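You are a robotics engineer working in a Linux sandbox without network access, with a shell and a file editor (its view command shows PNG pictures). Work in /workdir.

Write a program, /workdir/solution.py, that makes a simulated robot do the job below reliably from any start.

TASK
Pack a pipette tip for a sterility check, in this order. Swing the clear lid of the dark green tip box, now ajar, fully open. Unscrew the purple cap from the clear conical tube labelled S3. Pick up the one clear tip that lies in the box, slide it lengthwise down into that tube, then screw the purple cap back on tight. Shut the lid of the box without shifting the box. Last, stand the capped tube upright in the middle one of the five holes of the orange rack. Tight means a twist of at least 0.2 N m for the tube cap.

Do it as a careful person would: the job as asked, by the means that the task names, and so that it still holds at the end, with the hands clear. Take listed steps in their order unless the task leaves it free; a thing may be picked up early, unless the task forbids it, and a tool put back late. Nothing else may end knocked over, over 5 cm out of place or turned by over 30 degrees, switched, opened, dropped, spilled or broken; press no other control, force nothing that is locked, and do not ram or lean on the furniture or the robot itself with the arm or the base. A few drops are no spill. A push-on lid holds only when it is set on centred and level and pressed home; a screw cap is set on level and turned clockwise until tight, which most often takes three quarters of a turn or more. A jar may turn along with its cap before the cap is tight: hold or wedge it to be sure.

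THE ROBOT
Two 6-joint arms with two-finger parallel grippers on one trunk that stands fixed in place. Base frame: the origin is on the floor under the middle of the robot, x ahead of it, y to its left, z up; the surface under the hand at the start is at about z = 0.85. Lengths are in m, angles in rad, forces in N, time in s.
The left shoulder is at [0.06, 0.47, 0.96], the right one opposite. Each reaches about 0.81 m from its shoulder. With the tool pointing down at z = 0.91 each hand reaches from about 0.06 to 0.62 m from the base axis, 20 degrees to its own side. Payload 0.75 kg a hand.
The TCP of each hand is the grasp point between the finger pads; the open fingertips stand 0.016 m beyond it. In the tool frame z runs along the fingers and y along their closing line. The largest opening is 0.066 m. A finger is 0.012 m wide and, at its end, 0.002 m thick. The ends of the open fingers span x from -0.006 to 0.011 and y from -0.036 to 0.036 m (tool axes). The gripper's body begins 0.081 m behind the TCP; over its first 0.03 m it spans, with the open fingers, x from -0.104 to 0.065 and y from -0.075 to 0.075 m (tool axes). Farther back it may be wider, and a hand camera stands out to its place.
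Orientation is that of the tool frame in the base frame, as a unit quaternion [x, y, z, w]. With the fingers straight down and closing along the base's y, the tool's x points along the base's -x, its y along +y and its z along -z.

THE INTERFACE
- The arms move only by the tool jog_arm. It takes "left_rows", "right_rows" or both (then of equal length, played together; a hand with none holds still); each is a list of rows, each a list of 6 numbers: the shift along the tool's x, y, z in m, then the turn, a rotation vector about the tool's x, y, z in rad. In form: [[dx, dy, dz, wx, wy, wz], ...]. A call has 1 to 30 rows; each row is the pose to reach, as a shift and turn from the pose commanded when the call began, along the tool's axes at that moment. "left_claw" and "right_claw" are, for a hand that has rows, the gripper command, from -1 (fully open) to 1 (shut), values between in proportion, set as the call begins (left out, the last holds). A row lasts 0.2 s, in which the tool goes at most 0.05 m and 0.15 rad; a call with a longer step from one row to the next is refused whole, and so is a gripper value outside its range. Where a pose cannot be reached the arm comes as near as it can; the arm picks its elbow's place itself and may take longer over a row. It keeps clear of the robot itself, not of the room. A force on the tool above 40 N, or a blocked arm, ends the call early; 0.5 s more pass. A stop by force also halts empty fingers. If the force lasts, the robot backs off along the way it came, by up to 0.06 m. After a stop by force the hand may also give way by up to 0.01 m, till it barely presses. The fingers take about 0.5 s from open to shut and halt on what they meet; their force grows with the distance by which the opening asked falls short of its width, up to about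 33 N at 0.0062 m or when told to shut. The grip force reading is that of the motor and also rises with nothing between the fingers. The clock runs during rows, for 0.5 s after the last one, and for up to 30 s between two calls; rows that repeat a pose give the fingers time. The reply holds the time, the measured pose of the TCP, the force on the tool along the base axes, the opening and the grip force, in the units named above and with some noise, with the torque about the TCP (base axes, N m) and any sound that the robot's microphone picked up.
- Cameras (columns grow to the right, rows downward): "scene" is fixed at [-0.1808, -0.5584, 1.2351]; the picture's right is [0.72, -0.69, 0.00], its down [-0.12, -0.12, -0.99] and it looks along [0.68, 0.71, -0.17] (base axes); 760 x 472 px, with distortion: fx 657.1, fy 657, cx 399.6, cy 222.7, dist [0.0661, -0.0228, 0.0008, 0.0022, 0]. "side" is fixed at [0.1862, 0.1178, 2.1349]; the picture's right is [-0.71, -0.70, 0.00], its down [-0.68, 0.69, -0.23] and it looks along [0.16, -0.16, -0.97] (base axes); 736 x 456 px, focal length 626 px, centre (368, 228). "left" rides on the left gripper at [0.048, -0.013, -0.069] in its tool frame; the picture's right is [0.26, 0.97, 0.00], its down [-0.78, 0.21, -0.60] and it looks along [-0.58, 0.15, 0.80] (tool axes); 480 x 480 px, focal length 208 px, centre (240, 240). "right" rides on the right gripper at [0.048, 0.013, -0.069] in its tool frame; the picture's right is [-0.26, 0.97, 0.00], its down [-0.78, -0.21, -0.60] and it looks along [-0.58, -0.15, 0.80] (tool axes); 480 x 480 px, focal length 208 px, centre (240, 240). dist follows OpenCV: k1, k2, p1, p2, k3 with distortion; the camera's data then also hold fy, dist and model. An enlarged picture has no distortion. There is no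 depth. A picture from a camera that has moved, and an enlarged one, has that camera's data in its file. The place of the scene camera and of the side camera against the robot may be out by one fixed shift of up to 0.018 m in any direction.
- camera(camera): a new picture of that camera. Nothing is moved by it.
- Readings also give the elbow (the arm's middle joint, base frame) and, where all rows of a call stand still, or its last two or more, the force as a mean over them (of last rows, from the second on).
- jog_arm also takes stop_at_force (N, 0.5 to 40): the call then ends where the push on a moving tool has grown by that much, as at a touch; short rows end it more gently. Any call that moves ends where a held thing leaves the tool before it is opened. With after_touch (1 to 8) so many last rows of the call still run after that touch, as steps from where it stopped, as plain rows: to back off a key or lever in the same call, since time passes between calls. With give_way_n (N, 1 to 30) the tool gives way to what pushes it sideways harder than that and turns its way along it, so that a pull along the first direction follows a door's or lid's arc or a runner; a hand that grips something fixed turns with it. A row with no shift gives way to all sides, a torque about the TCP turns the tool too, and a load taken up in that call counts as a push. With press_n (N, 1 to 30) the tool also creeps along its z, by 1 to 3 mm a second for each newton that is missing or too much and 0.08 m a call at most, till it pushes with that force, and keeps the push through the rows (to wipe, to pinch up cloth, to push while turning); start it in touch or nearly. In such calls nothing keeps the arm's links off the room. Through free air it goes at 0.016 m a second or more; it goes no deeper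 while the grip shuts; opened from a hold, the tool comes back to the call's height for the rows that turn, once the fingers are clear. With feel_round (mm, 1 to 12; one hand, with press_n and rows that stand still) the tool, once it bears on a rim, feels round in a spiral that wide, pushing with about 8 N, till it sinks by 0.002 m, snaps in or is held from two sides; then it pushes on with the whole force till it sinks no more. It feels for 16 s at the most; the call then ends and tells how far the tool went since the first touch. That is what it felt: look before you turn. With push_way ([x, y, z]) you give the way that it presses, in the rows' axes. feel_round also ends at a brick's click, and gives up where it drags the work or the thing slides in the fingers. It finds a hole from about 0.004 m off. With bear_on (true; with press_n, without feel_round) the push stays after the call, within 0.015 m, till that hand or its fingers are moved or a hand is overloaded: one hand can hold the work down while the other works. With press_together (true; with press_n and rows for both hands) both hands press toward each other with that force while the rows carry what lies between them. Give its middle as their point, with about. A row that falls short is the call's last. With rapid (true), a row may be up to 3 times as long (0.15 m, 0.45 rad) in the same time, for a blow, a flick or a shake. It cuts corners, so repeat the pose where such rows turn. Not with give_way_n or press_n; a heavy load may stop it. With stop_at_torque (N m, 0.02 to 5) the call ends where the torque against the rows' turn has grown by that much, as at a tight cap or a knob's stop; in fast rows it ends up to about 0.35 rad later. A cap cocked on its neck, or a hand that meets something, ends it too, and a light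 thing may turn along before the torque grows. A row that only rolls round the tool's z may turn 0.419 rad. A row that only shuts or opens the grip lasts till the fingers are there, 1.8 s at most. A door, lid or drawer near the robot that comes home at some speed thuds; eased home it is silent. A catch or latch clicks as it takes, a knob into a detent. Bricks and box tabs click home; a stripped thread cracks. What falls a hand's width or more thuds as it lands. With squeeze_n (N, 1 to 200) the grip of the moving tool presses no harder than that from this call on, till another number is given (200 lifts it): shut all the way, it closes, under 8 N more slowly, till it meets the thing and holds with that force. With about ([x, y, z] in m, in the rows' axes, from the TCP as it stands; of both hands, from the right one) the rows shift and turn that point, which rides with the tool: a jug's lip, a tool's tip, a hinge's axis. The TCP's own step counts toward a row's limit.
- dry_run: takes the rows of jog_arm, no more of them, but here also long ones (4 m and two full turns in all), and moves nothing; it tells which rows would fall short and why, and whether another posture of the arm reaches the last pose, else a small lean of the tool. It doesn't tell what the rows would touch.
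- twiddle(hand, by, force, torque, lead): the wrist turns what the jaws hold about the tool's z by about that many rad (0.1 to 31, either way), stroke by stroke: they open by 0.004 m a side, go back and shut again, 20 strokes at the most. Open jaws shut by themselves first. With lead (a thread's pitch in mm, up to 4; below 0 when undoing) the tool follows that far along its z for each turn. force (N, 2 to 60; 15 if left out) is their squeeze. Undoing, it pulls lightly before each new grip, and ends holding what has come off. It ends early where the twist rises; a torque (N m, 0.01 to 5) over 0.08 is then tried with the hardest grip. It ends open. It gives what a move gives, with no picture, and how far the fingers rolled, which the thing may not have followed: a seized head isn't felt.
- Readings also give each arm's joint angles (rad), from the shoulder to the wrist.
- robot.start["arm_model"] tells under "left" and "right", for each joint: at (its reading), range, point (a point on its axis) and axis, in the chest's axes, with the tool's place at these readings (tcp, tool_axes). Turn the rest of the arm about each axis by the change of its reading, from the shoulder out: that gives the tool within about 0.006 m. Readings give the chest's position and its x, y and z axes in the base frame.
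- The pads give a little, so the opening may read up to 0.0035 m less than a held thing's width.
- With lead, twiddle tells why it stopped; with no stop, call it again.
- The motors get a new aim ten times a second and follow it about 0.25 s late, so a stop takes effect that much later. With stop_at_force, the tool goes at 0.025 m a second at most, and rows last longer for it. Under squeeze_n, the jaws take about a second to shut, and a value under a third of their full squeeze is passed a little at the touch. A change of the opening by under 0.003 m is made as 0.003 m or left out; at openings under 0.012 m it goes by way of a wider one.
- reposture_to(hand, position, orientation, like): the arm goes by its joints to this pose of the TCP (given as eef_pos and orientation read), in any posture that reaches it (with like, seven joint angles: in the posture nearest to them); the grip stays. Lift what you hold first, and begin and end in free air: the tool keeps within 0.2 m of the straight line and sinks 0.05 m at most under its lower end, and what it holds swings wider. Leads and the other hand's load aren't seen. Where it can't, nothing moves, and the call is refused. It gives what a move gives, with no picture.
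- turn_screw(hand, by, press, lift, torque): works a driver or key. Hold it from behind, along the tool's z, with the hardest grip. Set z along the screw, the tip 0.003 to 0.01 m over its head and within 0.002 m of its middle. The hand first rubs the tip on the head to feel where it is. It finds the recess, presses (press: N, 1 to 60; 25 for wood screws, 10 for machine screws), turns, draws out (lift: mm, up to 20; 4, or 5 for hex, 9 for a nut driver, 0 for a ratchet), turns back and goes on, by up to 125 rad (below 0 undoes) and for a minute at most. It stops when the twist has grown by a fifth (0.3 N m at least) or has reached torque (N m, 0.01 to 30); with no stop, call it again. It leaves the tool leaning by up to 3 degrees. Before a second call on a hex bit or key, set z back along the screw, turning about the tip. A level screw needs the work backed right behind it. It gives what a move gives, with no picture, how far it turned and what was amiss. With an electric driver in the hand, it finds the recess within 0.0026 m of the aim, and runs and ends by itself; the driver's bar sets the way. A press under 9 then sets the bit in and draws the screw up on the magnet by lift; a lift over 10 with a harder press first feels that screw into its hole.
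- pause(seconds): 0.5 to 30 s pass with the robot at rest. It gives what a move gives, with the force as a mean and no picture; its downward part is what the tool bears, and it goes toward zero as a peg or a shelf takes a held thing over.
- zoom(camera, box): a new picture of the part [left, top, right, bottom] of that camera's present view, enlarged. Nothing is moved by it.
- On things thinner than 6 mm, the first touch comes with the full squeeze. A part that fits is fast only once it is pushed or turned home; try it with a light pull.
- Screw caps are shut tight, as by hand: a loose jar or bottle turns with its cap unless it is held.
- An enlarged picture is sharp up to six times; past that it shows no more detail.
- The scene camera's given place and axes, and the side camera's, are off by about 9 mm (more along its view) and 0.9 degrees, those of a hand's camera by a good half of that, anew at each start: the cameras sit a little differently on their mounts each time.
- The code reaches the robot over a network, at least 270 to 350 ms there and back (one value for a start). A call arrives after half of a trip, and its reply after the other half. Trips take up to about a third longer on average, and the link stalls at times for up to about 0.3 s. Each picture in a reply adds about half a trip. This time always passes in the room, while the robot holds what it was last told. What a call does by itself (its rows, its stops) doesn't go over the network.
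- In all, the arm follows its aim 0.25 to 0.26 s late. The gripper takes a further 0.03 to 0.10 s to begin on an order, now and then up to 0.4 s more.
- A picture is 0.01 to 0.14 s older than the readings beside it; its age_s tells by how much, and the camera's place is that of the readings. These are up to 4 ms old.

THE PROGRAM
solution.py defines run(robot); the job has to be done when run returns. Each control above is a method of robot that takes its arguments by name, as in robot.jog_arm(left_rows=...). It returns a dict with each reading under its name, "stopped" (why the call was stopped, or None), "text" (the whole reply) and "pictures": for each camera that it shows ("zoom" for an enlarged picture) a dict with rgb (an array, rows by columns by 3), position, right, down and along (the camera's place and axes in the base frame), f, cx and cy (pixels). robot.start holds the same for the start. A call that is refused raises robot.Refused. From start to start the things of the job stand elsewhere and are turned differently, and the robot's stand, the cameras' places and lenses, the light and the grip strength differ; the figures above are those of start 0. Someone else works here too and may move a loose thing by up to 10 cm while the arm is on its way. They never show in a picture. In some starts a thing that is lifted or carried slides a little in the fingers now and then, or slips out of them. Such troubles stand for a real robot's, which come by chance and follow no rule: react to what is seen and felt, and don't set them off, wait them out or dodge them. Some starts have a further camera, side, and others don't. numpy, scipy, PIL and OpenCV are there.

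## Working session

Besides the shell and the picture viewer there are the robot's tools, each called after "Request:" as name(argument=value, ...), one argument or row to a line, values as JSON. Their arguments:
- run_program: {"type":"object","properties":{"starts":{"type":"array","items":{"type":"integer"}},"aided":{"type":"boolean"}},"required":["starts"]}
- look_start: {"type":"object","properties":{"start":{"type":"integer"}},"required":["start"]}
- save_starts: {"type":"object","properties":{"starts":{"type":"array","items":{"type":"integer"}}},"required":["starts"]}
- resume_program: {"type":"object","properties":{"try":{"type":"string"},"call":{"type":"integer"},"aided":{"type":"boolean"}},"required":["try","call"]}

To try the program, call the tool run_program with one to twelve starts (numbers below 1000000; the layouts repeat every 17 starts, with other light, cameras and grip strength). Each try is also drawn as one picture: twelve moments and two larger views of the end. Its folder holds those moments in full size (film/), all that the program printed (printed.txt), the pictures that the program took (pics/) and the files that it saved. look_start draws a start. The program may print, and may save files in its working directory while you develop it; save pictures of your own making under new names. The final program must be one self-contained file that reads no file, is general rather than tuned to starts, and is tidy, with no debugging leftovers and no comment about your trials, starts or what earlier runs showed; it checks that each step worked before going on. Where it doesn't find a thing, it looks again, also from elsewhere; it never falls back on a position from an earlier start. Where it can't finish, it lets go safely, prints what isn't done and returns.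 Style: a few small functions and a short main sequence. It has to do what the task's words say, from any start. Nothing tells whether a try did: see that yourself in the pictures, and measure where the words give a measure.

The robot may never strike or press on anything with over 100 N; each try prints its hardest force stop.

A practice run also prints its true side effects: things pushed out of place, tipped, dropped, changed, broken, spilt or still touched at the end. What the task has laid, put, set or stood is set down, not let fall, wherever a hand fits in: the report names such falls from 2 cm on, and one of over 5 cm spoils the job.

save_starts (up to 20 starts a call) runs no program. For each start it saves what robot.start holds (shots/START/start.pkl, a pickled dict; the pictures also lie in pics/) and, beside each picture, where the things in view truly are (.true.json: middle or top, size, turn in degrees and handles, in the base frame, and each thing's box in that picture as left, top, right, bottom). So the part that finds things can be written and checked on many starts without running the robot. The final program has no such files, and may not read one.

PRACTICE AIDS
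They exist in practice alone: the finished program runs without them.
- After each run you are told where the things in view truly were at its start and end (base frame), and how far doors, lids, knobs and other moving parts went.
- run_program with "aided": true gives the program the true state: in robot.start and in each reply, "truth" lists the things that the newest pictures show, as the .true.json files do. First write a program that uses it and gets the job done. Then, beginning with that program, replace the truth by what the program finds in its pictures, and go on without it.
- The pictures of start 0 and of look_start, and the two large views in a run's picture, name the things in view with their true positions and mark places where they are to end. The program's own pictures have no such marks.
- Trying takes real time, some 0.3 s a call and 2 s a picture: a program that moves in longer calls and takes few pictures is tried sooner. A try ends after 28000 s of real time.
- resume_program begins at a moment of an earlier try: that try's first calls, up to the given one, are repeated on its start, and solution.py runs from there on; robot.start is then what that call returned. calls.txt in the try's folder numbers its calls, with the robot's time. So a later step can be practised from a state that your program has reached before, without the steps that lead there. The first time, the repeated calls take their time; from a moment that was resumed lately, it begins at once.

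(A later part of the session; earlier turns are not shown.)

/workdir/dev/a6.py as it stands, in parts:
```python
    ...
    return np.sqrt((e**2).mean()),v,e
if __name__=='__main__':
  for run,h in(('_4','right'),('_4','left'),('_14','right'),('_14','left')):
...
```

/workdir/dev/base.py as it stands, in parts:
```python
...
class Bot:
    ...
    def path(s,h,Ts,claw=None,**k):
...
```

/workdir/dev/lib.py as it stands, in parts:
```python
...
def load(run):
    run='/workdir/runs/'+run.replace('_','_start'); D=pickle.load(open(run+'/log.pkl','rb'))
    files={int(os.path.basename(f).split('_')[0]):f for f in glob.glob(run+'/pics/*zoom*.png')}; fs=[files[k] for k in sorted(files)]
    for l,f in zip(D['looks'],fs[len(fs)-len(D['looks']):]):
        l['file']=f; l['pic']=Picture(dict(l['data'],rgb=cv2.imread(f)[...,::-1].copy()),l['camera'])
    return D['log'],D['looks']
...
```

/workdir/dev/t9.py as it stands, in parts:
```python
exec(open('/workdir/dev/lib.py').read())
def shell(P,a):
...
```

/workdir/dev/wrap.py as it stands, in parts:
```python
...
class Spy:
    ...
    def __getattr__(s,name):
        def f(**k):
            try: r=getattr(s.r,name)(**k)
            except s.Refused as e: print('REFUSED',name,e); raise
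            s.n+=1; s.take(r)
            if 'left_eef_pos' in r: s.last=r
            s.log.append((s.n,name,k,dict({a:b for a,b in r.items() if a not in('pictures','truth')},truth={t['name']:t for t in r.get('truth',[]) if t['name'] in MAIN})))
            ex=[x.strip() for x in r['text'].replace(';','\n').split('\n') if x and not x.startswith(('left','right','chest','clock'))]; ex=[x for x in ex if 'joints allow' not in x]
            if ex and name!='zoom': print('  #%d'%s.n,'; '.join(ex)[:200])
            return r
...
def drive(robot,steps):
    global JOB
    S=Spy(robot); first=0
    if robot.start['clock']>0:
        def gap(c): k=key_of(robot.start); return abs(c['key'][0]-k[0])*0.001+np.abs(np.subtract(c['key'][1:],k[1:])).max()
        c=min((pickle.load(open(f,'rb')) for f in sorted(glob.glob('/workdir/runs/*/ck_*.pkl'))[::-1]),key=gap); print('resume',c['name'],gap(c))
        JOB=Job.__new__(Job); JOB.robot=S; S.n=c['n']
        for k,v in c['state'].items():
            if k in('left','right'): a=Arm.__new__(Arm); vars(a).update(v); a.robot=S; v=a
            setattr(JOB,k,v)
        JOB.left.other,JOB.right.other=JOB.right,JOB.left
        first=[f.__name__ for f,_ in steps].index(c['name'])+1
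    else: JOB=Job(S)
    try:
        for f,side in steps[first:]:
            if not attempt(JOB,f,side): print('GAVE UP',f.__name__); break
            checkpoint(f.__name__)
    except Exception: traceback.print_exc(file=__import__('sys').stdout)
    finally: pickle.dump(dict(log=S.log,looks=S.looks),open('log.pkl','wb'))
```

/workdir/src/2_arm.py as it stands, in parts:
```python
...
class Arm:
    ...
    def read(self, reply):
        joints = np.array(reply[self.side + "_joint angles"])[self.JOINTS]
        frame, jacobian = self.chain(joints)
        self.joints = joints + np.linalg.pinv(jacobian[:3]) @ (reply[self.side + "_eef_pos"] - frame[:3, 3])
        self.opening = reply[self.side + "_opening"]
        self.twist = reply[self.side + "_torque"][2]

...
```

Request:
run_program(
  starts=[0,1,3,5,6,7,8,9,11,13,14,15],
  aided=true,
)

```text
start 0: the program ran to its end; ended at 589 s after 313 calls; force stops 0; side effects: none; picture: runs/014_start0/film.png
truly, at the start (base frame, m): tip box lid middle [0.437, -0.15, 0.972], turned to 29.8 degrees (shut 0.0, open 115.0); sample tube middle [0.369, -0.018, 0.906], turned -96.0 degrees; fresh pipette tip middle [0.399, -0.194, 0.943], turned 8.0 degrees; tube rack hole 3 top [0.463, 0.11, 0.854], turned -90.0 degrees; tube cap middle [0.369, -0.018, 0.96], turned -96.0 degrees; tip box middle [0.42, -0.15, 0.895], turned -90.0 degrees; tube rack middle [0.463, 0.11, 0.877], turned -90.0 degrees; sample pot cap middle [0.569, -0.096, 0.901], turned -90.0 degrees; sample pot middle [0.569, -0.096, 0.877], turned -90.0 degrees; glass vial middle [0.62, 0.086, 0.943], turned -99.0 degrees; glass vial middle [0.62, 0.07, 0.943], turned -62.0 degrees; glass vial middle [0.62, 0.102,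 0.943], turned -86.0 degrees; glass vial middle [0.62, 0.054, 0.943], turned -75.0 degrees; glass vial middle [0.62, 0.118, 0.943], turned -73.0 degrees; glass vial middle [0.62, 0.037, 0.943], turned -88.0 degrees; glass vial middle [0.62, 0.135, 0.943], turned -110.0 degrees
truly, at the end (base frame, m): tip box lid middle [0.417, -0.149, 0.95], turned to -0.0 degrees (shut 0.0, open 115.0); sample tube middle [0.462, 0.111, 0.91], turned -87.0 degrees; fresh pipette tip middle [0.463, 0.109, 0.904], turned 61.0 degrees; tube rack hole 3 top [0.463, 0.11, 0.854], turned -90.0 degrees; pipette plunger middle [0.59, -0.45, 1.096], slid to -0.0 (shut 0.0, open 0.014); hand pipette middle [0.59, -0.45, 0.985], turned -90.0 degrees; tip box middle [0.418, -0.149, 0.895], turned -91.0 degrees; tube cap middle [0.462, 0.111, 0.965], turned 46.0 degrees; pipette stand middle [0.59, -0.45, 0.959], turned -90.0 degrees
truly, parts that move: tip box lid turns from 0 (shut) to 115 (open) degrees: 29.8 at the start, -0 to 115 on the way, -0 at the end; pipette plunger slides from 0 (shut) to 14 (open) mm: -0 at the start, -0 to -0 on the way, -0 at the end
==survey #68
==open_lid #88
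REFUSED reposture_to it found no way there; nothing moved
REFUSED reposture_to it found no way there; nothing moved
==hold_tube #122
==unscrew_cap #165
REFUSED reposture_to it found no way there; nothing moved
REFUSED reposture_to it found no way there; nothing moved
==pack_tip #188
cap in hand [-0.0002 -0.0002  0.0002]
0.02 0.04 -0.02 0.02 0.04 0.04 0.04 0.07 0.04 0.06 0.27 ==screw_cap_on #230
==release_tube #238
  #261 heard: click
==shut_lid #270
rack again [-0.0001  0.0004 -0.0001] [(0.03751992806792259, np.float64(0.7884615384615384), np.float64(0.08007318378272643)), np.float64(0.497806450615785)] [0.     0.0002 0.0011]
==stand_tube_in_rack #309

start 1: the program ran to its end; ended at 574 s after 307 calls; force stops 0; side effects: none; picture: runs/014_start1/film.png
truly, at the start (base frame, m): tip box lid middle [0.487, -0.15, 0.972], turned to 29.8 degrees (shut 0.0, open 115.0); sample tube middle [0.325, -0.061, 0.906], turned 28.0 degrees; fresh pipette tip middle [0.449, -0.194, 0.943], turned 8.0 degrees; tube rack hole 3 top [0.513, 0.11, 0.854], turned -90.0 degrees; tube cap middle [0.325, -0.061, 0.96], turned 28.0 degrees; tip box middle [0.47, -0.15, 0.895], turned -90.0 degrees; dispensing stand middle [0.46, 0.725, 0.98], turned -90.0 degrees; sample pot cap middle [0.619, -0.096, 0.901], turned -90.0 degrees; pipette plunger middle [0.64, -0.45, 1.096], slid to -0.0 (shut 0.0, open 0.014); hand pipette middle [0.64, -0.45, 0.985], turned -90.0 degrees; sample pot middle [0.619, -0.096, 0.877], turned -90.0 degrees
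truly, at the end (base frame, m): tip box lid middle [0.463, -0.148, 0.95], turned to -0.0 degrees (shut 0.0, open 115.0); sample tube middle [0.511, 0.11, 0.91], turned 48.0 degrees; fresh pipette tip middle [0.509, 0.109, 0.904], turned 51.0 degrees; tube rack hole 3 top [0.512, 0.11, 0.854], turned -90.0 degrees; pipette plunger middle [0.64, -0.45, 1.096], slid to -0.0 (shut 0.0, open 0.014); hand pipette middle [0.64, -0.45, 0.985], turned -90.0 degrees; tube cap middle [0.511, 0.11, 0.965], turned 121.0 degrees; tip box middle [0.463, -0.148, 0.895], turned -92.0 degrees
truly, parts that move: tip box lid turns from 0 (shut) to 115 (open) degrees: 29.8 at the start, -0 to 115 on the way, -0 at the end; pipette plunger slides from 0 (shut) to 14 (open) mm: -0 at the start, -0 to -0 on the way, -0 at the end; tip drawer slides from 0 (shut) to 380 (open) mm: 0 at the start, 0 to 0 on the way, 0 at the end
==survey #73
==open_lid #94
REFUSED reposture_to it found no way there; nothing moved
REFUSED reposture_to it found no way there; nothing moved
REFUSED reposture_to it found no way there; nothing moved
==hold_tube #111
==unscrew_cap #157
REFUSED reposture_to it found no way there; nothing moved
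REFUSED reposture_to it found no way there; nothing moved
==pack_tip #181
cap in hand [-0.0005  0.0003  0.0007]
-0.01 -0.01 0.06 0.03 0.0 0.01 0.02 0.03 0.03 0.07 0.01 0.12 0.36 ==screw_cap_on #228
==release_tube #236
  #262 heard: click
==shut_lid #271
rack again [ 0.     -0.0005  0.0001] [(0.036021891981363297, np.float64(0.8076923076923077), np.float64(0.12968163632135982)), np.float64(0.35889904942324)] [-0.0007 -0.0003  0.0021]
==stand_tube_in_rack #302

start 3: the program ran to its end; ended at 630 s after 320 calls; force stops 1, the hardest at 40 N; side effects: none; picture: runs/014_start3/film.png
truly, at the start (base frame, m): tip box lid middle [0.437, -0.2, 0.972], turned to 29.8 degrees (shut 0.0, open 115.0); sample tube middle [0.306, -0.045, 0.906], turned 123.0 degrees; fresh pipette tip middle [0.399, -0.244, 0.943], turned 8.0 degrees; tube rack hole 3 top [0.463, 0.06, 0.854], turned -90.0 degrees; tube cap middle [0.306, -0.045, 0.96], turned 123.0 degrees; tip box middle [0.42, -0.2, 0.895], turned -90.0 degrees; dispensing stand middle [0.41, 0.675, 0.98], turned -90.0 degrees; sample pot cap middle [0.569, -0.146, 0.901], turned -90.0 degrees; sample pot middle [0.569, -0.146, 0.877], turned -90.0 degrees; pipette plunger middle [0.59, -0.5, 1.096], slid to -0.0 (shut 0.0, open 0.014); glass vial middle [0.62, -0.061, 0.943], turned -77.0 degrees; tube rack middle [0.463, 0.06, 0.877], turned -90.0 degrees; glass vial middle [0.62, -0.045, 0.943], turned -64.0 degrees; hand pipette middle [0.59, -0.5, 0.985], turned -90.0 degrees; glass vial middle [0.62, -0.029, 0.943], turned -101.0 degrees; glass vial middle [0.62, -0.013, 0.943], turned -88.0 degrees
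truly, at the end (base frame, m): tip box lid middle [0.414, -0.199, 0.95], turned to -0.0 degrees (shut 0.0, open 115.0); sample tube middle [0.461, 0.061, 0.91], turned 124.0 degrees; fresh pipette tip middle [0.465, 0.063, 0.904], turned 48.0 degrees; tube rack hole 3 top [0.463, 0.06, 0.854], turned -90.0 degrees; pipette plunger middle [0.59, -0.5, 1.096], slid to -0.0 (shut 0.0, open 0.014); tip box middle [0.415, -0.199, 0.895], turned -92.0 degrees; hand pipette middle [0.59, -0.5, 0.985], turned -90.0 degrees; dispensing stand middle [0.41, 0.675, 0.98], turned -90.0 degrees; pipette stand middle [0.59, -0.5, 0.959], turned -90.0 degrees; tube cap middle [0.461, 0.061, 0.964], turned -116.0 degrees
truly, parts that move: tip box lid turns from 0 (shut) to 115 (open) degrees: 29.8 at the start, -0 to 115 on the way, -0 at the end; pipette plunger slides from 0 (shut) to 14 (open) mm: -0 at the start, -0 to -0 on the way, -0 at the end
5 0.01 0.07 0.11 0.0 0.01 0.03 0.03 0.03 0.23 0.47 ==screw_cap_on #208
==release_tube #216
  #238 heard: click
==shut_lid #247
rack again [-0.0001  0.0003 -0.0004] [(0.03761632740497589, np.float64(0.8), np.float64(0.07518210391103258)), np.float64(0.11435829227060967)] [ 0.0009 -0.0003  0.0007]
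  #272 stops so far: 1, the hardest at 40 N; stopped in row 9 (left hand): the force on the tool passed its limit at 40 N (the readings are from after the stop); the commanded pose is now the measured one
stand_tube_in_rack: the left arm was stopped: stopped in row 9 (left hand): the force on the tool passed its limit at 40 N (the readings are from after the stop); the commanded pose is now the measured one
  #273 stops so far: 1, the hardest at 40 N
  #274 stops so far: 1, the hardest at 40 N
  #275 stops so far: 1, the hardest at 40 N
  #276 stops so far: 1, the hardest at 40 N
  #277 stops so far: 1, the hardest at 40 N
  #278 stops so far: 1, the hardest at 40 N
  #279 stops so far: 1, the hardest at 40 N
  #280 stops so far: 1, the hardest at 40 N
  #281 stops so far: 1, the hardest at 40 N
  #282 stops so far: 1, the hardest at 40 N
  #283 stops so far: 1, the hardest at 40 N
  #284 stops so far: 1, the hardest at 40 N
  #285 stops so far: 1, the hardest at 40 N
  #286 stops so far: 1, the hardest at 40 N
  #289 stops so far: 1, the hardest at 40 N
  #290 stops so far: 1, the hardest at 40 N
  #291 stops so far: 1, the hardest at 40 N
  #293 stops so far: 1, the hardest at 40 N
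  #294 stops so far: 1, the hardest at 40 N
  #295 stops so far: 1, the hardest at 40 N
  #296 stops so far: 1, the hardest at 40 N
  #297 stops so far: 1, the hardest at 40 N
  #298 stops so far: 1, the hardest at 40 N
  #299 stops so far: 1, the hardest at 40 N
  #300 stops so far: 1, the hardest at 40 N
  #301 stops so far: 1, the hardest at 40 N
rack again [-0.0002  0.0003  0.0001] [(0.03774847835302353, np.float64(0.8038461538461539), np.float64(0.08532460689385195)), np.float64(0.10646098960736831)] [0.0004 0.0007 0.0011]
  #304 stops so far: 1, the hardest at 40 N
  #306 stops so far: 1, the hardest at 40 N
  #307 stops so far: 1, the hardest at 40 N
  #308 stops so far: 1, the hardest at 40 N
  #309 stops so far: 1, the hardest at 40 N
  #310 stops so far: 1, the hardest at 40 N
  #312 stops so far: 1, the hardest at 40 N
  #313 stops so far: 1, the hardest at 40 N
  #314 stops so far: 1, the hardest at 40 N
  #315 stops so far: 1, the hardest at 40 N
==stand_tube_in_rack #315

start 5: the program ran to its end; ended at 539 s after 287 calls; force stops 0; side effects: sample/cap is still touched; picture: runs/014_start5/film.png
truly, at the start (base frame, m): tip box lid middle [0.487, -0.15, 0.972], turned to 29.8 degrees (shut 0.0, open 115.0); sample tube middle [0.378, -0.077, 0.906], turned 87.0 degrees; fresh pipette tip middle [0.449, -0.194, 0.943], turned 8.0 degrees; tube rack hole 3 top [0.513, 0.11, 0.854], turned -90.0 degrees; tube cap middle [0.378, -0.077, 0.96], turned 87.0 degrees; tip box middle [0.47, -0.15, 0.895], turned -90.0 degrees; dispensing stand middle [0.46, 0.725, 0.98], turned -90.0 degrees; sample pot cap middle [0.619, -0.096, 0.901], turned -90.0 degrees; pipette plunger middle [0.64, -0.45, 1.096], slid to -0.0 (shut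 0.0, open 0.014); sample pot middle [0.619, -0.096, 0.877], turned -90.0 degrees; hand pipette middle [0.64, -0.45, 0.985], turned -90.0 degrees
truly, at the end (base frame, m): tip box lid middle [0.465, -0.149, 0.95], turned to -0.0 degrees (shut 0.0, open 115.0); sample tube middle [0.517, 0.11, 0.959], turned 115.0 degrees; fresh pipette tip middle [0.521, 0.109, 0.952], turned 52.0 degrees; tube rack hole 3 top [0.512, 0.109, 0.854], turned -90.0 degrees; tube cap middle [0.523, 0.113, 1.012], turned 180.0 degrees; tube rack middle [0.512, 0.109, 0.877], turned -90.0 degrees; glass vial middle [0.67, 0.118, 0.943], turned -73.0 degrees; glass vial middle [0.67, 0.102, 0.943], turned -86.0 degrees; glass vial middle [0.67, 0.134, 0.943], turned -110.0 degrees; glass vial middle [0.67, 0.086, 0.943], turned -99.0 degrees; glass vial middle [0.67, 0.07, 0.943], turned -62.0 degrees; glass vial middle [0.67, 0.053, 0.943], turned -75.0 degrees; glass vial middle [0.67, 0.037, 0.943], turned -88.0 degrees; glass vial middle [0.691, 0.118, 0.943], turned -70.0 degrees; glass vial middle [0.691, 0.102, 0.943], turned -83.0 degrees; glass vial middle [0.691, 0.134, 0.943], turned -107.0 degrees
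truly, parts that move: tip box lid turns from 0 (shut) to 115 (open) degrees: 29.8 at the start, -0 to 115 on the way, -0 at the end; pipette plunger slides from 0 (shut) to 14 (open) mm: -0 at the start, -0 to -0 on the way, -0 at the end; tip drawer slides from 0 (shut) to 380 (open) mm: 0 at the start, 0 to 0 on the way, 0 at the end
way there; nothing moved
==hold_tube #99
==unscrew_cap #144
REFUSED reposture_to it found no way there; nothing moved
REFUSED reposture_to it found no way there; nothing moved
==pack_tip #168
cap in hand [0.0001 0.0007 0.0001]
-0.03 0.08 0.01 0.03 0.06 0.01 0.02 0.03 0.03 0.04 0.04 0.02 0.34 ==screw_cap_on #216
==release_tube #224
  #246 heard: click
==shut_lid #255
rack again None [(0.029008667916059494, np.float64(0.6384615384615384), np.float64(0.10367718732318151)), np.float64(0.17160621400954548)] [0.0002 0.0002 0.0008]
stand_tube_in_rack: something is in the way of the left hand
REFUSED jog_arm row 1 steps farther than a row can; nothing moved
Traceback (most recent call last):
  File "solution.py", line 1017, in attempt
    step(job)
    ~~~~^^^^^
  File "solution.py", line 857, in stand_tube_in_rack
    arm.go(hand_at(above - UP * (0.013 + RACK_HEIGHT - RACK_FLOOR)), 0.003, 0.005)
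    ~~~~~~^^^^^^^^^^^^^^^^^^^^^^^^^^^^^^^^^^^^^^^^^^^^^^^^^^^^^^^^^^^^^^^^^^^^^^^^
  File "solution.py", line 209, in go
    raise Trouble(f"something is in the way of the {self.side} hand")
<run_path>.Trouble: something is in the way of the left hand

During handling of the above exception, another exception occurred:

Traceback (most recent call last):
  File "solution.py", line 1093, in drive
    if not attempt(JOB,f,side): print('GAVE UP',f.__name__); break
           ~~~~~~~^^^^^^^^^^^^
  File "solution.py", line 1021, in attempt
    back_off(getattr(job, side))
    ~~~~~~~~^^^^^^^^^^^^^^^^^^^^
  File "solution.py", line 1006, in back_off
    arm.follow(between(arm.pose, moved(arm.pose, UP * 0.05)))
    ~~~~~~~~~~^^^^^^^^^^^^^^^^^^^^^^^^^^^^^^^^^^^^^^^^^^^^^^^
  File "solution.py", line 1062, in follow
    q0=self.joints; s0=self.trim; r=_follow(self,poses,**k); g=self.solve(poses[-1],self.joints)
                                    ~~~~~~~^^^^^^^^^^^^^^^^
  File "solution.py", line 195, in follow
    reply = self.jog(aims[first:first + 30])
  File "solution.py", line 180, in jog
    reply = self.call("jog_arm", **options)
  File "solution.py", line 161, in call
    reply = getattr(self.robot, control)(**arguments)
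  File "solution.py", line 1045, in f
    try: r=getattr(s.r,name)(**k)
           ~~~~~~~~~~~~~~~~~^^^^^
Refused: row 1 steps farther than a row can; nothing moved

start 6: the program ran to its end; ended at 660 s after 355 calls; force stops 1, the hardest at 40 N; side effects: none; picture: runs/014_start6/film.png
truly, at the start (base frame, m): tip box lid middle [0.437, -0.15, 0.972], turned to 29.8 degrees (shut 0.0, open 115.0); sample tube middle [0.274, -0.096, 0.906], turned 167.0 degrees; fresh pipette tip middle [0.399, -0.194, 0.943], turned 8.0 degrees; tube rack hole 3 top [0.463, 0.11, 0.854], turned -90.0 degrees; tube cap middle [0.274, -0.096, 0.96], turned 167.0 degrees; tip box middle [0.42, -0.15, 0.895], turned -90.0 degrees; dispensing stand middle [0.41, 0.725, 0.98], turned -90.0 degrees; sample pot cap middle [0.569, -0.096, 0.901], turned -90.0 degrees; pipette plunger middle [0.59, -0.45, 1.096], slid to -0.0 (shut 0.0, open 0.014); hand pipette middle [0.59, -0.45, 0.985], turned -90.0 degrees; sample pot middle [0.569, -0.096, 0.877], turned -90.0 degrees
truly, at the end (base frame, m): tip box lid middle [0.413, -0.148, 0.95], turned to -0.0 degrees (shut 0.0, open 115.0); sample tube middle [0.464, 0.109, 0.91], turned 177.0 degrees; fresh pipette tip middle [0.462, 0.108, 0.904], turned 43.0 degrees; tube rack hole 3 top [0.463, 0.11, 0.854], turned -90.0 degrees; pipette plunger middle [0.59, -0.45, 1.096], slid to -0.0 (shut 0.0, open 0.014); hand pipette middle [0.59, -0.45, 0.985], turned -90.0 degrees; tip box middle [0.413, -0.148, 0.895], turned -94.0 degrees; tube cap middle [0.464, 0.109, 0.964], turned -65.0 degrees; pipette stand middle [0.59, -0.45, 0.959], turned -90.0 degrees
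truly, parts that move: tip box lid turns from 0 (shut) to 115 (open) degrees: 29.8 at the start, -0 to 115 on the way, -0 at the end; pipette plunger slides from 0 (shut) to 14 (open) mm: -0 at the start, -0 to -0 on the way, -0 at the end; tip drawer slides from 0 (shut) to 380 (open) mm: 0 at the start, 0 to 0 on the way, 0 at the end
 0.02 0.1 0.06 0.0 0.24 0.47 ==screw_cap_on #236
==release_tube #244
  #270 heard: click
==shut_lid #279
rack again None [(0.02412530593574047, np.float64(0.5461538461538461), np.float64(0.14206489924593368)), np.float64(0.19927296232336356)] [ 0.0007 -0.001   0.0024]
  #306 stops so far: 1, the hardest at 40 N; stopped in row 10 (left hand): the force on the tool passed its limit at 40 N (the readings are from after the stop); the commanded pose is now the measured one
stand_tube_in_rack: the left arm was stopped: stopped in row 10 (left hand): the force on the tool passed its limit at 40 N (the readings are from after the stop); the commanded pose is now the measured one
  #307 stops so far: 1, the hardest at 40 N
  #308 stops so far: 1, the hardest at 40 N
  #309 stops so far: 1, the hardest at 40 N
  #310 stops so far: 1, the hardest at 40 N
  #311 stops so far: 1, the hardest at 40 N
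  #312 stops so far: 1, the hardest at 40 N
  #313 stops so far: 1, the hardest at 40 N
  #314 stops so far: 1, the hardest at 40 N
  #315 stops so far: 1, the hardest at 40 N
  #316 stops so far: 1, the hardest at 40 N
  #317 stops so far: 1, the hardest at 40 N
  #318 stops so far: 1, the hardest at 40 N
  #319 stops so far: 1, the hardest at 40 N
  #320 stops so far: 1, the hardest at 40 N
  #323 stops so far: 1, the hardest at 40 N
  #324 stops so far: 1, the hardest at 40 N
  #325 stops so far: 1, the hardest at 40 N
  #327 stops so far: 1, the hardest at 40 N
  #328 stops so far: 1, the hardest at 40 N
  #329 stops so far: 1, the hardest at 40 N
  #330 stops so far: 1, the hardest at 40 N
  #331 stops so far: 1, the hardest at 40 N
  #332 stops so far: 1, the hardest at 40 N
  #333 stops so far: 1, the hardest at 40 N
  #334 stops so far: 1, the hardest at 40 N
  #335 stops so far: 1, the hardest at 40 N
rack again None [(0.027863189578056335, np.float64(0.6307692307692307), np.float64(0.12863647507858622)), np.float64(0.2668236498644958)] [ 0.0006 -0.0002  0.0021]
  #338 stops so far: 1, the hardest at 40 N
  #339 stops so far: 1, the hardest at 40 N
  #341 stops so far: 1, the hardest at 40 N
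  #342 stops so far: 1, the hardest at 40 N
  #343 stops so far: 1, the hardest at 40 N
  #344 stops so far: 1, the hardest at 40 N
  #345 stops so far: 1, the hardest at 40 N
  #347 stops so far: 1, the hardest at 40 N
  #348 stops so far: 1, the hardest at 40 N
  #349 stops so far: 1, the hardest at 40 N
  #350 stops so far: 1, the hardest at 40 N
==stand_tube_in_rack #350

start 7: the program ran to its end; ended at 550 s after 285 calls; force stops 0; side effects: none; picture: runs/014_start7/film.png
truly, at the start (base frame, m): tip box lid middle [0.437, -0.15, 0.972], turned to 29.8 degrees (shut 0.0, open 115.0); sample tube middle [0.296, -0.028, 0.906], turned 105.0 degrees; fresh pipette tip middle [0.399, -0.194, 0.943], turned 8.0 degrees; tube rack hole 3 top [0.463, 0.11, 0.854], turned -90.0 degrees; tube cap middle [0.296, -0.028, 0.96], turned 105.0 degrees; tip box middle [0.42, -0.15, 0.895], turned -90.0 degrees; sample pot cap middle [0.569, -0.096, 0.901], turned -90.0 degrees; dispensing stand middle [0.41, 0.725, 0.98], turned -90.0 degrees; sample pot middle [0.569, -0.096, 0.877], turned -90.0 degrees; glass vial middle [0.62, 0.005, 0.943], turned -64.0 degrees
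truly, at the end (base frame, m): tip box lid middle [0.415, -0.149, 0.95], turned to -0.0 degrees (shut 0.0, open 115.0); sample tube middle [0.464, 0.109, 0.91], turned 123.0 degrees; fresh pipette tip middle [0.463, 0.106, 0.904], turned 46.0 degrees; tube rack hole 3 top [0.463, 0.11, 0.854], turned -90.0 degrees; pipette plunger middle [0.59, -0.45, 1.096], slid to -0.0 (shut 0.0, open 0.014); hand pipette middle [0.59, -0.45, 0.985], turned -90.0 degrees; tip box middle [0.416, -0.149, 0.895], turned -92.0 degrees; tube cap middle [0.464, 0.109, 0.964], turned -135.0 degrees; pipette stand middle [0.59, -0.45, 0.959], turned -90.0 degrees
truly, parts that move: tip box lid turns from 0 (shut) to 115 (open) degrees: 29.8 at the start, -0 to 115 on the way, -0 at the end; tip drawer slides from 0 (shut) to 380 (open) mm: 0 at the start, 0 to 0 on the way, 0 at the end; pipette plunger slides from 0 (shut) to 14 (open) mm: -0 at the start, -0 to -0 on the way, -0 at the end
==survey #60
==open_lid #80
REFUSED reposture_to it found no way there; nothing moved
REFUSED reposture_to it found no way there; nothing moved
REFUSED reposture_to it found no way there; nothing moved
==hold_tube #94
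==unscrew_cap #138
REFUSED reposture_to it found no way there; nothing moved
REFUSED reposture_to it found no way there; nothing moved
==pack_tip #163
cap in hand None
0.04 0.04 -0.01 0.07 0.01 0.04 0.01 0.06 -0.02 0.04 0.21 0.42 ==screw_cap_on #207
==release_tube #215
  #239 heard: click
==shut_lid #248
rack again None [(0.028315089643001556, np.float64(0.6269230769230769), np.float64(0.07463196651290976)), np.float64(0.20571493129275553)] [ 0.0004 -0.0003  0.0018]
==stand_tube_in_rack #280

start 8: the program ran to its end; ended at 573 s after 296 calls; force stops 0; side effects: none; picture: runs/014_start8/film.png
truly, at the start (base frame, m): tip box lid middle [0.437, -0.15, 0.972], turned to 29.8 degrees (shut 0.0, open 115.0); sample tube middle [0.37, 0.057, 0.906], turned -26.0 degrees; fresh pipette tip middle [0.399, -0.194, 0.943], turned 8.0 degrees; tube rack hole 3 top [0.463, 0.11, 0.854], turned -90.0 degrees; tube cap middle [0.37, 0.057, 0.96], turned -26.0 degrees; tip box middle [0.42, -0.15, 0.895], turned -90.0 degrees; dispensing stand middle [0.41, 0.725, 0.98], turned -90.0 degrees; sample pot cap middle [0.569, -0.096, 0.901], turned -90.0 degrees; tube rack middle [0.463, 0.11, 0.877], turned -90.0 degrees; sample pot middle [0.569, -0.096, 0.877], turned -90.0 degrees; glass vial middle [0.62, -0.011, 0.943], turned -77.0 degrees; glass vial middle [0.62, 0.005, 0.943], turned -64.0 degrees; glass vial middle [0.62, 0.021, 0.943], turned -101.0 degrees
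truly, at the end (base frame, m): tip box lid middle [0.414, -0.148, 0.95], turned to -0.0 degrees (shut 0.0, open 115.0); sample tube middle [0.462, 0.111, 0.91], turned -16.0 degrees; fresh pipette tip middle [0.462, 0.109, 0.904], turned 60.0 degrees; tube rack hole 3 top [0.463, 0.11, 0.854], turned -90.0 degrees; pipette plunger middle [0.59, -0.45, 1.096], slid to -0.0 (shut 0.0, open 0.014); hand pipette middle [0.59, -0.45, 0.985], turned -90.0 degrees; tip box middle [0.415, -0.148, 0.895], turned -93.0 degrees; tube cap middle [0.462, 0.111, 0.965], turned 114.0 degrees; pipette stand middle [0.59, -0.45, 0.959], turned -90.0 degrees
truly, parts that move: tip box lid turns from 0 (shut) to 115 (open) degrees: 29.8 at the start, -0 to 115 on the way, -0 at the end; pipette plunger slides from 0 (shut) to 14 (open) mm: -0 at the start, -0 to -0 on the way, -0 at the end
==survey #61
==open_lid #81
REFUSED reposture_to it found no way there; nothing moved
REFUSED reposture_to it found no way there; nothing moved
==hold_tube #111
==unscrew_cap #156
REFUSED reposture_to it found no way there; nothing moved
REFUSED reposture_to it found no way there; nothing moved
==pack_tip #180
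cap in hand [0.0002 0.0005 0.0004]
0.01 0.01 0.01 -0.01 0.01 0.01 0.04 0.02 0.04 0.01 0.29 ==screw_cap_on #222
==release_tube #230
  #252 heard: click
==shut_lid #261
rack again [ 0.0002 -0.0002 -0.    ] [(0.03708505630493164, np.float64(0.8346153846153846), np.float64(0.09818170692794803)), np.float64(0.10438789831447896)] [ 0.0004 -0.0001  0.0008]
==stand_tube_in_rack #292

start 9: the program ran to its end; ended at 646 s after 342 calls; force stops 1, the hardest at 40 N; side effects: none; picture: runs/014_start9/film.png
truly, at the start (base frame, m): tip box lid middle [0.437, -0.15, 0.972], turned to 29.8 degrees (shut 0.0, open 115.0); sample tube middle [0.327, -0.05, 0.906], turned -64.0 degrees; fresh pipette tip middle [0.399, -0.194, 0.943], turned 8.0 degrees; tube rack hole 3 top [0.463, 0.11, 0.854], turned -90.0 degrees; tube cap middle [0.327, -0.05, 0.96], turned -64.0 degrees; tip box middle [0.42, -0.15, 0.895], turned -90.0 degrees; pipette plunger middle [0.59, -0.45, 1.096], slid to -0.0 (shut 0.0, open 0.014); dispensing stand middle [0.41, 0.725, 0.98], turned -90.0 degrees; sample pot cap middle [0.569, -0.096, 0.901], turned -90.0 degrees; hand pipette middle [0.59, -0.45, 0.985], turned -90.0 degrees; sample pot middle [0.569, -0.096, 0.877], turned -90.0 degrees
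truly, at the end (base frame, m): tip box lid middle [0.417, -0.149, 0.95], turned to -0.0 degrees (shut 0.0, open 115.0); sample tube middle [0.464, 0.108, 0.91], turned -27.0 degrees; fresh pipette tip middle [0.461, 0.107, 0.904], turned 59.0 degrees; tube rack hole 3 top [0.463, 0.11, 0.854], turned -90.0 degrees; pipette plunger middle [0.59, -0.45, 1.096], slid to -0.0 (shut 0.0, open 0.014); hand pipette middle [0.59, -0.45, 0.985], turned -90.0 degrees; tube cap middle [0.464, 0.108, 0.965], turned -88.0 degrees; tip box middle [0.417, -0.149, 0.895], turned -92.0 degrees; pipette stand middle [0.59, -0.45, 0.959], turned -90.0 degrees; tube rack middle [0.463, 0.11, 0.877], turned -90.0 degrees
truly, parts that move: tip box lid turns from 0 (shut) to 115 (open) degrees: 29.8 at the start, -0 to 115 on the way, -0 at the end; pipette plunger slides from 0 (shut) to 14 (open) mm: -0 at the start, -0 to -0 on the way, -0 at the end
06 0.09 0.07 0.02 0.01 0.01 -0.03 0.37 ==screw_cap_on #230
==release_tube #238
  #261 heard: click
==shut_lid #270
rack again [-0.      0.0003 -0.0002] [(0.03202488273382187, np.float64(0.7115384615384616), np.float64(0.1299028636427284)), np.float64(0.20088001441984615)] [ 0.0005 -0.0003  0.0009]
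  #294 stops so far: 1, the hardest at 40 N; stopped in row 8 (left hand): the force on the tool passed its limit at 40 N (the readings are from after the stop); the commanded pose is now the measured one
stand_tube_in_rack: the left arm was stopped: stopped in row 8 (left hand): the force on the tool passed its limit at 40 N (the readings are from after the stop); the commanded pose is now the measured one
  #295 stops so far: 1, the hardest at 40 N
  #296 stops so far: 1, the hardest at 40 N
  #297 stops so far: 1, the hardest at 40 N
  #298 stops so far: 1, the hardest at 40 N
  #299 stops so far: 1, the hardest at 40 N
  #300 stops so far: 1, the hardest at 40 N
  #301 stops so far: 1, the hardest at 40 N
  #302 stops so far: 1, the hardest at 40 N
  #303 stops so far: 1, the hardest at 40 N
  #304 stops so far: 1, the hardest at 40 N
  #305 stops so far: 1, the hardest at 40 N
  #306 stops so far: 1, the hardest at 40 N
  #307 stops so far: 1, the hardest at 40 N
  #308 stops so far: 1, the hardest at 40 N
  #311 stops so far: 1, the hardest at 40 N
  #312 stops so far: 1, the hardest at 40 N
  #313 stops so far: 1, the hardest at 40 N
  #315 stops so far: 1, the hardest at 40 N
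  #316 stops so far: 1, the hardest at 40 N
  #317 stops so far: 1, the hardest at 40 N
  #318 stops so far: 1, the hardest at 40 N
  #319 stops so far: 1, the hardest at 40 N
  #320 stops so far: 1, the hardest at 40 N
  #321 stops so far: 1, the hardest at 40 N
  #322 stops so far: 1, the hardest at 40 N
  #323 stops so far: 1, the hardest at 40 N
rack again [-0.0002  0.0003 -0.    ] [(0.03115144744515419, np.float64(0.7346153846153847), np.float64(0.09108126768307957)), np.float64(0.300831135008365)] [0.0008 0.0002 0.0013]
  #326 stops so far: 1, the hardest at 40 N
  #328 stops so far: 1, the hardest at 40 N
  #329 stops so far: 1, the hardest at 40 N
  #330 stops so far: 1, the hardest at 40 N
  #331 stops so far: 1, the hardest at 40 N
  #332 stops so far: 1, the hardest at 40 N
  #334 stops so far: 1, the hardest at 40 N
  #335 stops so far: 1, the hardest at 40 N
  #336 stops so far: 1, the hardest at 40 N
  #337 stops so far: 1, the hardest at 40 N
==stand_tube_in_rack #337

start 11: the program ran to its end; ended at 592 s after 323 calls; force stops 0; side effects: none; picture: runs/014_start11/film.png
truly, at the start (base frame, m): tip box lid middle [0.437, -0.15, 0.972], turned to 29.8 degrees (shut 0.0, open 115.0); sample tube middle [0.331, 0.051, 0.906], turned 32.0 degrees; fresh pipette tip middle [0.399, -0.194, 0.943], turned 8.0 degrees; tip box middle [0.42, -0.15, 0.895], turned -90.0 degrees; tube cap middle [0.331, 0.051, 0.96], turned 32.0 degrees; sample pot cap middle [0.569, -0.096, 0.901], turned -90.0 degrees; pipette plunger middle [0.59, -0.45, 1.096], slid to -0.0 (shut 0.0, open 0.014); dispensing stand middle [0.41, 0.725, 0.98], turned -90.0 degrees; sample pot middle [0.569, -0.096, 0.877], turned -90.0 degrees; hand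 pipette middle [0.59, -0.45, 0.985], turned -90.0 degrees; glass vial middle [0.62, -0.011, 0.943], turned -77.0 degrees; glass vial middle [0.62, 0.005, 0.943], turned -64.0 degrees; tube rack middle [0.463, 0.11, 0.877], turned -90.0 degrees; glass vial middle [0.62, 0.021, 0.943], turned -101.0 degrees
truly, at the end (base frame, m): tip box lid middle [0.414, -0.149, 0.95], turned to -0.0 degrees (shut 0.0, open 115.0); sample tube middle [0.463, 0.109, 0.91], turned 47.0 degrees; fresh pipette tip middle [0.464, 0.108, 0.904], turned 62.0 degrees; tube rack hole 3 top [0.463, 0.11, 0.854], turned -90.0 degrees; pipette plunger middle [0.59, -0.45, 1.096], slid to -0.0 (shut 0.0, open 0.014); hand pipette middle [0.59, -0.45, 0.985], turned -90.0 degrees; tip box middle [0.415, -0.149, 0.895], turned -92.0 degrees; tube cap middle [0.463, 0.109, 0.965], turned 176.0 degrees; pipette stand middle [0.59, -0.45, 0.959], turned -90.0 degrees
truly, parts that move: tip box lid turns from 0 (shut) to 115 (open) degrees: 29.8 at the start, -0 to 115 on the way, -0 at the end; pipette plunger slides from 0 (shut) to 14 (open) mm: -0 at the start, -0 to -0 on the way, -0 at the end
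==survey #72
==open_lid #92
REFUSED reposture_to it found no way there; nothing moved
REFUSED reposture_to it found no way there; nothing moved
==hold_tube #123
==unscrew_cap #171
REFUSED reposture_to it found no way there; nothing moved
REFUSED reposture_to it found no way there; nothing moved
==pack_tip #195
cap in hand [-0.0001  0.0011  0.0001]
0.07 -0.01 0.04 0.01 0.05 0.03 0.04 0.08 0.12 0.09 0.3 ==screw_cap_on #239
==release_tube #247
  #274 heard: click
==shut_lid #283
rack again [-0.0003  0.0009 -0.    ] [(0.028651777654886246, np.float64(0.6538461538461539), np.float64(0.08498967250302435)), np.float64(0.21404662368558985)] [0.0002 0.0007 0.001 ]
==stand_tube_in_rack #319

start 13: the program ran to its end; ended at 591 s after 308 calls; force stops 0; side effects: none; picture: runs/014_start13/film.png
truly, at the start (base frame, m): tip box lid middle [0.437, -0.15, 0.972], turned to 29.8 degrees (shut 0.0, open 115.0); sample tube middle [0.291, 0.011, 0.906], turned -99.0 degrees; fresh pipette tip middle [0.399, -0.194, 0.943], turned 8.0 degrees; tube rack hole 3 top [0.463, 0.11, 0.854], turned -90.0 degrees; tube cap middle [0.291, 0.011, 0.96], turned -99.0 degrees; tip box middle [0.42, -0.15, 0.895], turned -90.0 degrees; pipette plunger middle [0.59, -0.45, 1.096], slid to -0.0 (shut 0.0, open 0.014); dispensing stand middle [0.41, 0.725, 0.98], turned -90.0 degrees; hand pipette middle [0.59, -0.45, 0.985], turned -90.0 degrees; sample pot cap middle [0.569, -0.096, 0.901], turned -90.0 degrees; sample pot middle [0.569, -0.096, 0.877], turned -90.0 degrees
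truly, at the end (base frame, m): tip box lid middle [0.413, -0.149, 0.95], turned to -0.0 degrees (shut 0.0, open 115.0); sample tube middle [0.463, 0.11, 0.91], turned -75.0 degrees; fresh pipette tip middle [0.465, 0.109, 0.904], turned 60.0 degrees; tube rack hole 3 top [0.463, 0.11, 0.854], turned -90.0 degrees; pipette plunger middle [0.59, -0.45, 1.096], slid to -0.0 (shut 0.0, open 0.014); hand pipette middle [0.59, -0.45, 0.985], turned -90.0 degrees; tip box middle [0.414, -0.149, 0.895], turned -93.0 degrees; tube cap middle [0.463, 0.11, 0.965], turned 50.0 degrees; pipette stand middle [0.59, -0.45, 0.959], turned -90.0 degrees
truly, parts that move: tip box lid turns from 0 (shut) to 115 (open) degrees: 29.8 at the start, -0 to 115 on the way, -0 at the end; pipette plunger slides from 0 (shut) to 14 (open) mm: -0 at the start, -0 to -0 on the way, -0 at the end
==survey #64
==open_lid #84
REFUSED reposture_to it found no way there; nothing moved
REFUSED reposture_to it found no way there; nothing moved
==hold_tube #117
==unscrew_cap #161
REFUSED reposture_to it found no way there; nothing moved
REFUSED reposture_to it found no way there; nothing moved
==pack_tip #186
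cap in hand [-0.0003 -0.0005  0.0007]
-0.01 0.0 0.05 0.04 0.01 0.07 0.06 0.1 0.07 0.01 0.26 ==screw_cap_on #231
==release_tube #239
  #262 heard: click
==shut_lid #271
rack again [-0.0001  0.0001 -0.0001] [(0.03304840996861458, np.float64(0.7769230769230769), np.float64(0.09251508179272845)), np.float64(0.2195298000133411)] [0.0004 0.0003 0.0019]
==stand_tube_in_rack #304

start 14: the program ran to its end; ended at 597 s after 307 calls; force stops 0; side effects: none; picture: runs/014_start14/film.png
truly, at the start (base frame, m): tip box lid middle [0.537, -0.05, 0.972], turned to 29.8 degrees (shut 0.0, open 115.0); sample tube middle [0.397, 0.027, 0.906], turned 141.0 degrees; fresh pipette tip middle [0.499, -0.094, 0.943], turned 8.0 degrees; tube rack hole 3 top [0.563, 0.21, 0.854], turned -90.0 degrees; tube cap middle [0.397, 0.027, 0.96], turned 141.0 degrees; tip box middle [0.52, -0.05, 0.895], turned -90.0 degrees; tube rack middle [0.563, 0.21, 0.877], turned -90.0 degrees
truly, at the end (base frame, m): tip box lid middle [0.515, -0.049, 0.95], turned to -0.0 degrees (shut 0.0, open 115.0); sample tube middle [0.561, 0.211, 0.91], turned 168.0 degrees; fresh pipette tip middle [0.564, 0.208, 0.904], turned 41.0 degrees; tube rack hole 3 top [0.562, 0.21, 0.854], turned -90.0 degrees; tube cap middle [0.561, 0.211, 0.965], turned -63.0 degrees; pipette plunger middle [0.69, -0.35, 1.096], slid to -0.0 (shut 0.0, open 0.014); tube rack middle [0.562, 0.21, 0.877], turned -90.0 degrees; hand pipette middle [0.69, -0.35, 0.985], turned -90.0 degrees
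truly, parts that move: tip box lid turns from 0 (shut) to 115 (open) degrees: 29.8 at the start, -0 to 115 on the way, -0 at the end; pipette plunger slides from 0 (shut) to 14 (open) mm: -0 at the start, -0 to -0 on the way, -0 at the end; tip drawer slides from 0 (shut) to 380 (open) mm: 0 at the start, 0 to 0 on the way, 0 at the end; tube drawer slides from 0 (shut) to 380 (open) mm: 0 at the start, 0 to 0 on the way, 0 at the end
==survey #61
==open_lid #82
REFUSED reposture_to it found no way there; nothing moved
REFUSED reposture_to it found no way there; nothing moved
==hold_tube #119
==unscrew_cap #163
REFUSED reposture_to it found no way there; nothing moved
REFUSED reposture_to it found no way there; nothing moved
==pack_tip #186
cap in hand [-0.0001  0.0003  0.0005]
-0.01 0.02 0.03 0.0 0.03 0.02 0.03 0.03 0.04 0.04 0.28 ==screw_cap_on #229
==release_tube #237
  #261 heard: click
==shut_lid #270
rack again None [(0.010243973694741726, np.float64(0.4), np.float64(0.38057782693216563)), np.float64(0.1982508367495767)] [ 0.0005 -0.0001  0.0019]
==stand_tube_in_rack #303

start 15: the program ran to its end; ended at 552 s after 297 calls; force stops 0; side effects: none; picture: runs/014_start15/film.png
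truly, at the start (base frame, m): tip box lid middle [0.437, -0.2, 0.972], turned to 29.8 degrees (shut 0.0, open 115.0); sample tube middle [0.279, -0.025, 0.906], turned -41.0 degrees; fresh pipette tip middle [0.399, -0.244, 0.943], turned 8.0 degrees; tube rack hole 3 top [0.463, 0.06, 0.854], turned -90.0 degrees; tip box middle [0.42, -0.2, 0.895], turned -90.0 degrees; tube cap middle [0.279, -0.025, 0.96], turned -41.0 degrees; pipette plunger middle [0.59, -0.5, 1.096], slid to -0.0 (shut 0.0, open 0.014); dispensing stand middle [0.41, 0.675, 0.98], turned -90.0 degrees; hand pipette middle [0.59, -0.5, 0.985], turned -90.0 degrees; sample pot cap middle [0.569, -0.146, 0.901], turned -90.0 degrees; sample pot middle [0.569, -0.146, 0.877], turned -90.0 degrees; pipette stand middle [0.59, -0.5, 0.959], turned -90.0 degrees
truly, at the end (base frame, m): tip box lid middle [0.414, -0.199, 0.95], turned to -0.0 degrees (shut 0.0, open 115.0); sample tube middle [0.462, 0.061, 0.91], turned -40.0 degrees; fresh pipette tip middle [0.46, 0.063, 0.904], turned 44.0 degrees; tube rack hole 3 top [0.463, 0.06, 0.854], turned -90.0 degrees; pipette plunger middle [0.59, -0.5, 1.096], slid to -0.0 (shut 0.0, open 0.014); hand pipette middle [0.59, -0.5, 0.985], turned -90.0 degrees; tip box middle [0.415, -0.199, 0.895], turned -93.0 degrees; dispensing stand middle [0.41, 0.675, 0.98], turned -90.0 degrees; tube cap middle [0.462, 0.061, 0.964], turned 79.0 degrees; pipette stand middle [0.59, -0.5, 0.959], turned -90.0 degrees
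truly, parts that move: tip box lid turns from 0 (shut) to 115 (open) degrees: 29.8 at the start, -0 to 115 on the way, -0 at the end; pipette plunger slides from 0 (shut) to 14 (open) mm: -0 at the start, -0 to -0 on the way, -0 at the end
==survey #69
==open_lid #89
REFUSED reposture_to it found no way there; nothing moved
REFUSED reposture_to it found no way there; nothing moved
REFUSED reposture_to it found no way there; nothing moved
==hold_tube #102
==unscrew_cap #146
REFUSED reposture_to it found no way there; nothing moved
REFUSED reposture_to it found no way there; nothing moved
==pack_tip #170
cap in hand None
-0.01 0.01 -0.02 -0.01 0.06 0.01 0.04 0.06 0.05 0.04 0.24 0.35 ==screw_cap_on #218
==release_tube #226
  #250 heard: click
==shut_lid #259
rack again [-0.0002  0.0003 -0.0001] [(0.028958681970834732, np.float64(0.6615384615384615), np.float64(0.10924564993525834)), np.float64(0.2022094074892879)] [ 0.0001 -0.0002  0.0031]
==stand_tube_in_rack #292
```

```bash
cd /workdir; sed -i "s/ex=\[x for x in ex if 'joints allow' not in x\]/ex=[x for x in ex if 'joints allow' not in x and 'stops so far' not in x]/; s/except s.Refused as e: print('REFUSED',name,e); raise/except s.Refused as e: s.log.append((s.n,'refused',k,dict(why=str(e)))); raise/" dev/wrap.py
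cat > dev/mv.py <<'E'
exec(open('/workdir/dev/lib.py').read())
# changes of a thing's true place, per call
def runs(spec): return [os.path.basename(d).replace('_start','_') for d in sorted(glob.glob('/workdir/runs/%s*'%spec.replace('_','_start')),key=lambda d:int(d.split('start')[1]))]
def logs(run): return pickle.load(open('/workdir/runs/'+run.replace('_','_start')+'/log.pkl','rb'))
if __name__=='__main__':
  for run in runs(sys.argv[1]):
    L=logs(run)['log']; last=None; out=[]; lid=None; l0=None
    for n,name,k,r in L:
        t=r.get('truth',{})
        if 'tip box lid' in t: l0,lid=lid,t['tip box lid']['now']
        if 'tip box' in t:
            c=np.r_[np.array(t['tip box']['centre'][:2])*1000,t['tip box']['yaw']]
            if last is not None and abs(c-last).max()>0.5: out.append('#%d lid%.0f>%.0f %s'%(n,l0,lid,(c-last).round().astype(int)))
            last=c
    print(run,' | '.join(out))
E
python3 dev/mv.py 014
```

```text
014_0 #78 lid30>105 [1 0 0] | #79 lid105>115 [1 0 0] | #80 lid115>115 [-1  0  0] | #249 lid115>52 [-3  0 -1] | #261 lid51>-0 [0 1 0]
014_1 #85 lid106>115 [1 0 0] | #86 lid115>115 [-1  0  0] | #165 lid115>115 [1 0 0] | #166 lid115>115 [-1  0  0] | #249 lid115>53 [-7  2 -2]
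014_3 #72 lid30>106 [1 0 1] | #73 lid106>115 [1 0 0] | #74 lid115>115 [-1  0  0] | #148 lid115>115 [ 0 -1  0] | #226 lid115>53 [-6  1 -3] | #238 lid52>-0 [0 1 0]
014_5 #72 lid30>106 [1 0 0] | #234 lid115>52 [-5  1 -2]
014_6 #90 lid30>104 [ 1  0 -1] | #91 lid104>115 [0 0 1] | #257 lid115>57 [-7  2 -4] | #270 lid56>-0 [-1  0  0]
014_7 #70 lid30>106 [1 0 0] | #227 lid115>53 [-5  1 -2]
014_8 #72 lid106>115 [2 0 0] | #240 lid115>54 [-7  2 -3]
014_9 #73 lid30>106 [1 0 0] | #74 lid106>115 [1 0 0] | #249 lid115>52 [-4  1 -2] | #261 lid51>-0 [-1  0  0]
014_11 #262 lid115>54 [-5  1 -2]
014_13 #75 lid106>115 [1 0 0] | #250 lid115>53 [-7  1 -3]
014_14 #72 lid30>105 [1 0 0] | #171 lid115>115 [1 1 0] | #248 lid115>52 [-6  0 -3]
014_15 #79 lid30>107 [1 0 0] | #80 lid107>115 [1 0 0] | #81 lid115>115 [-1  0  0] | #237 lid115>54 [-6  1 -3]
```

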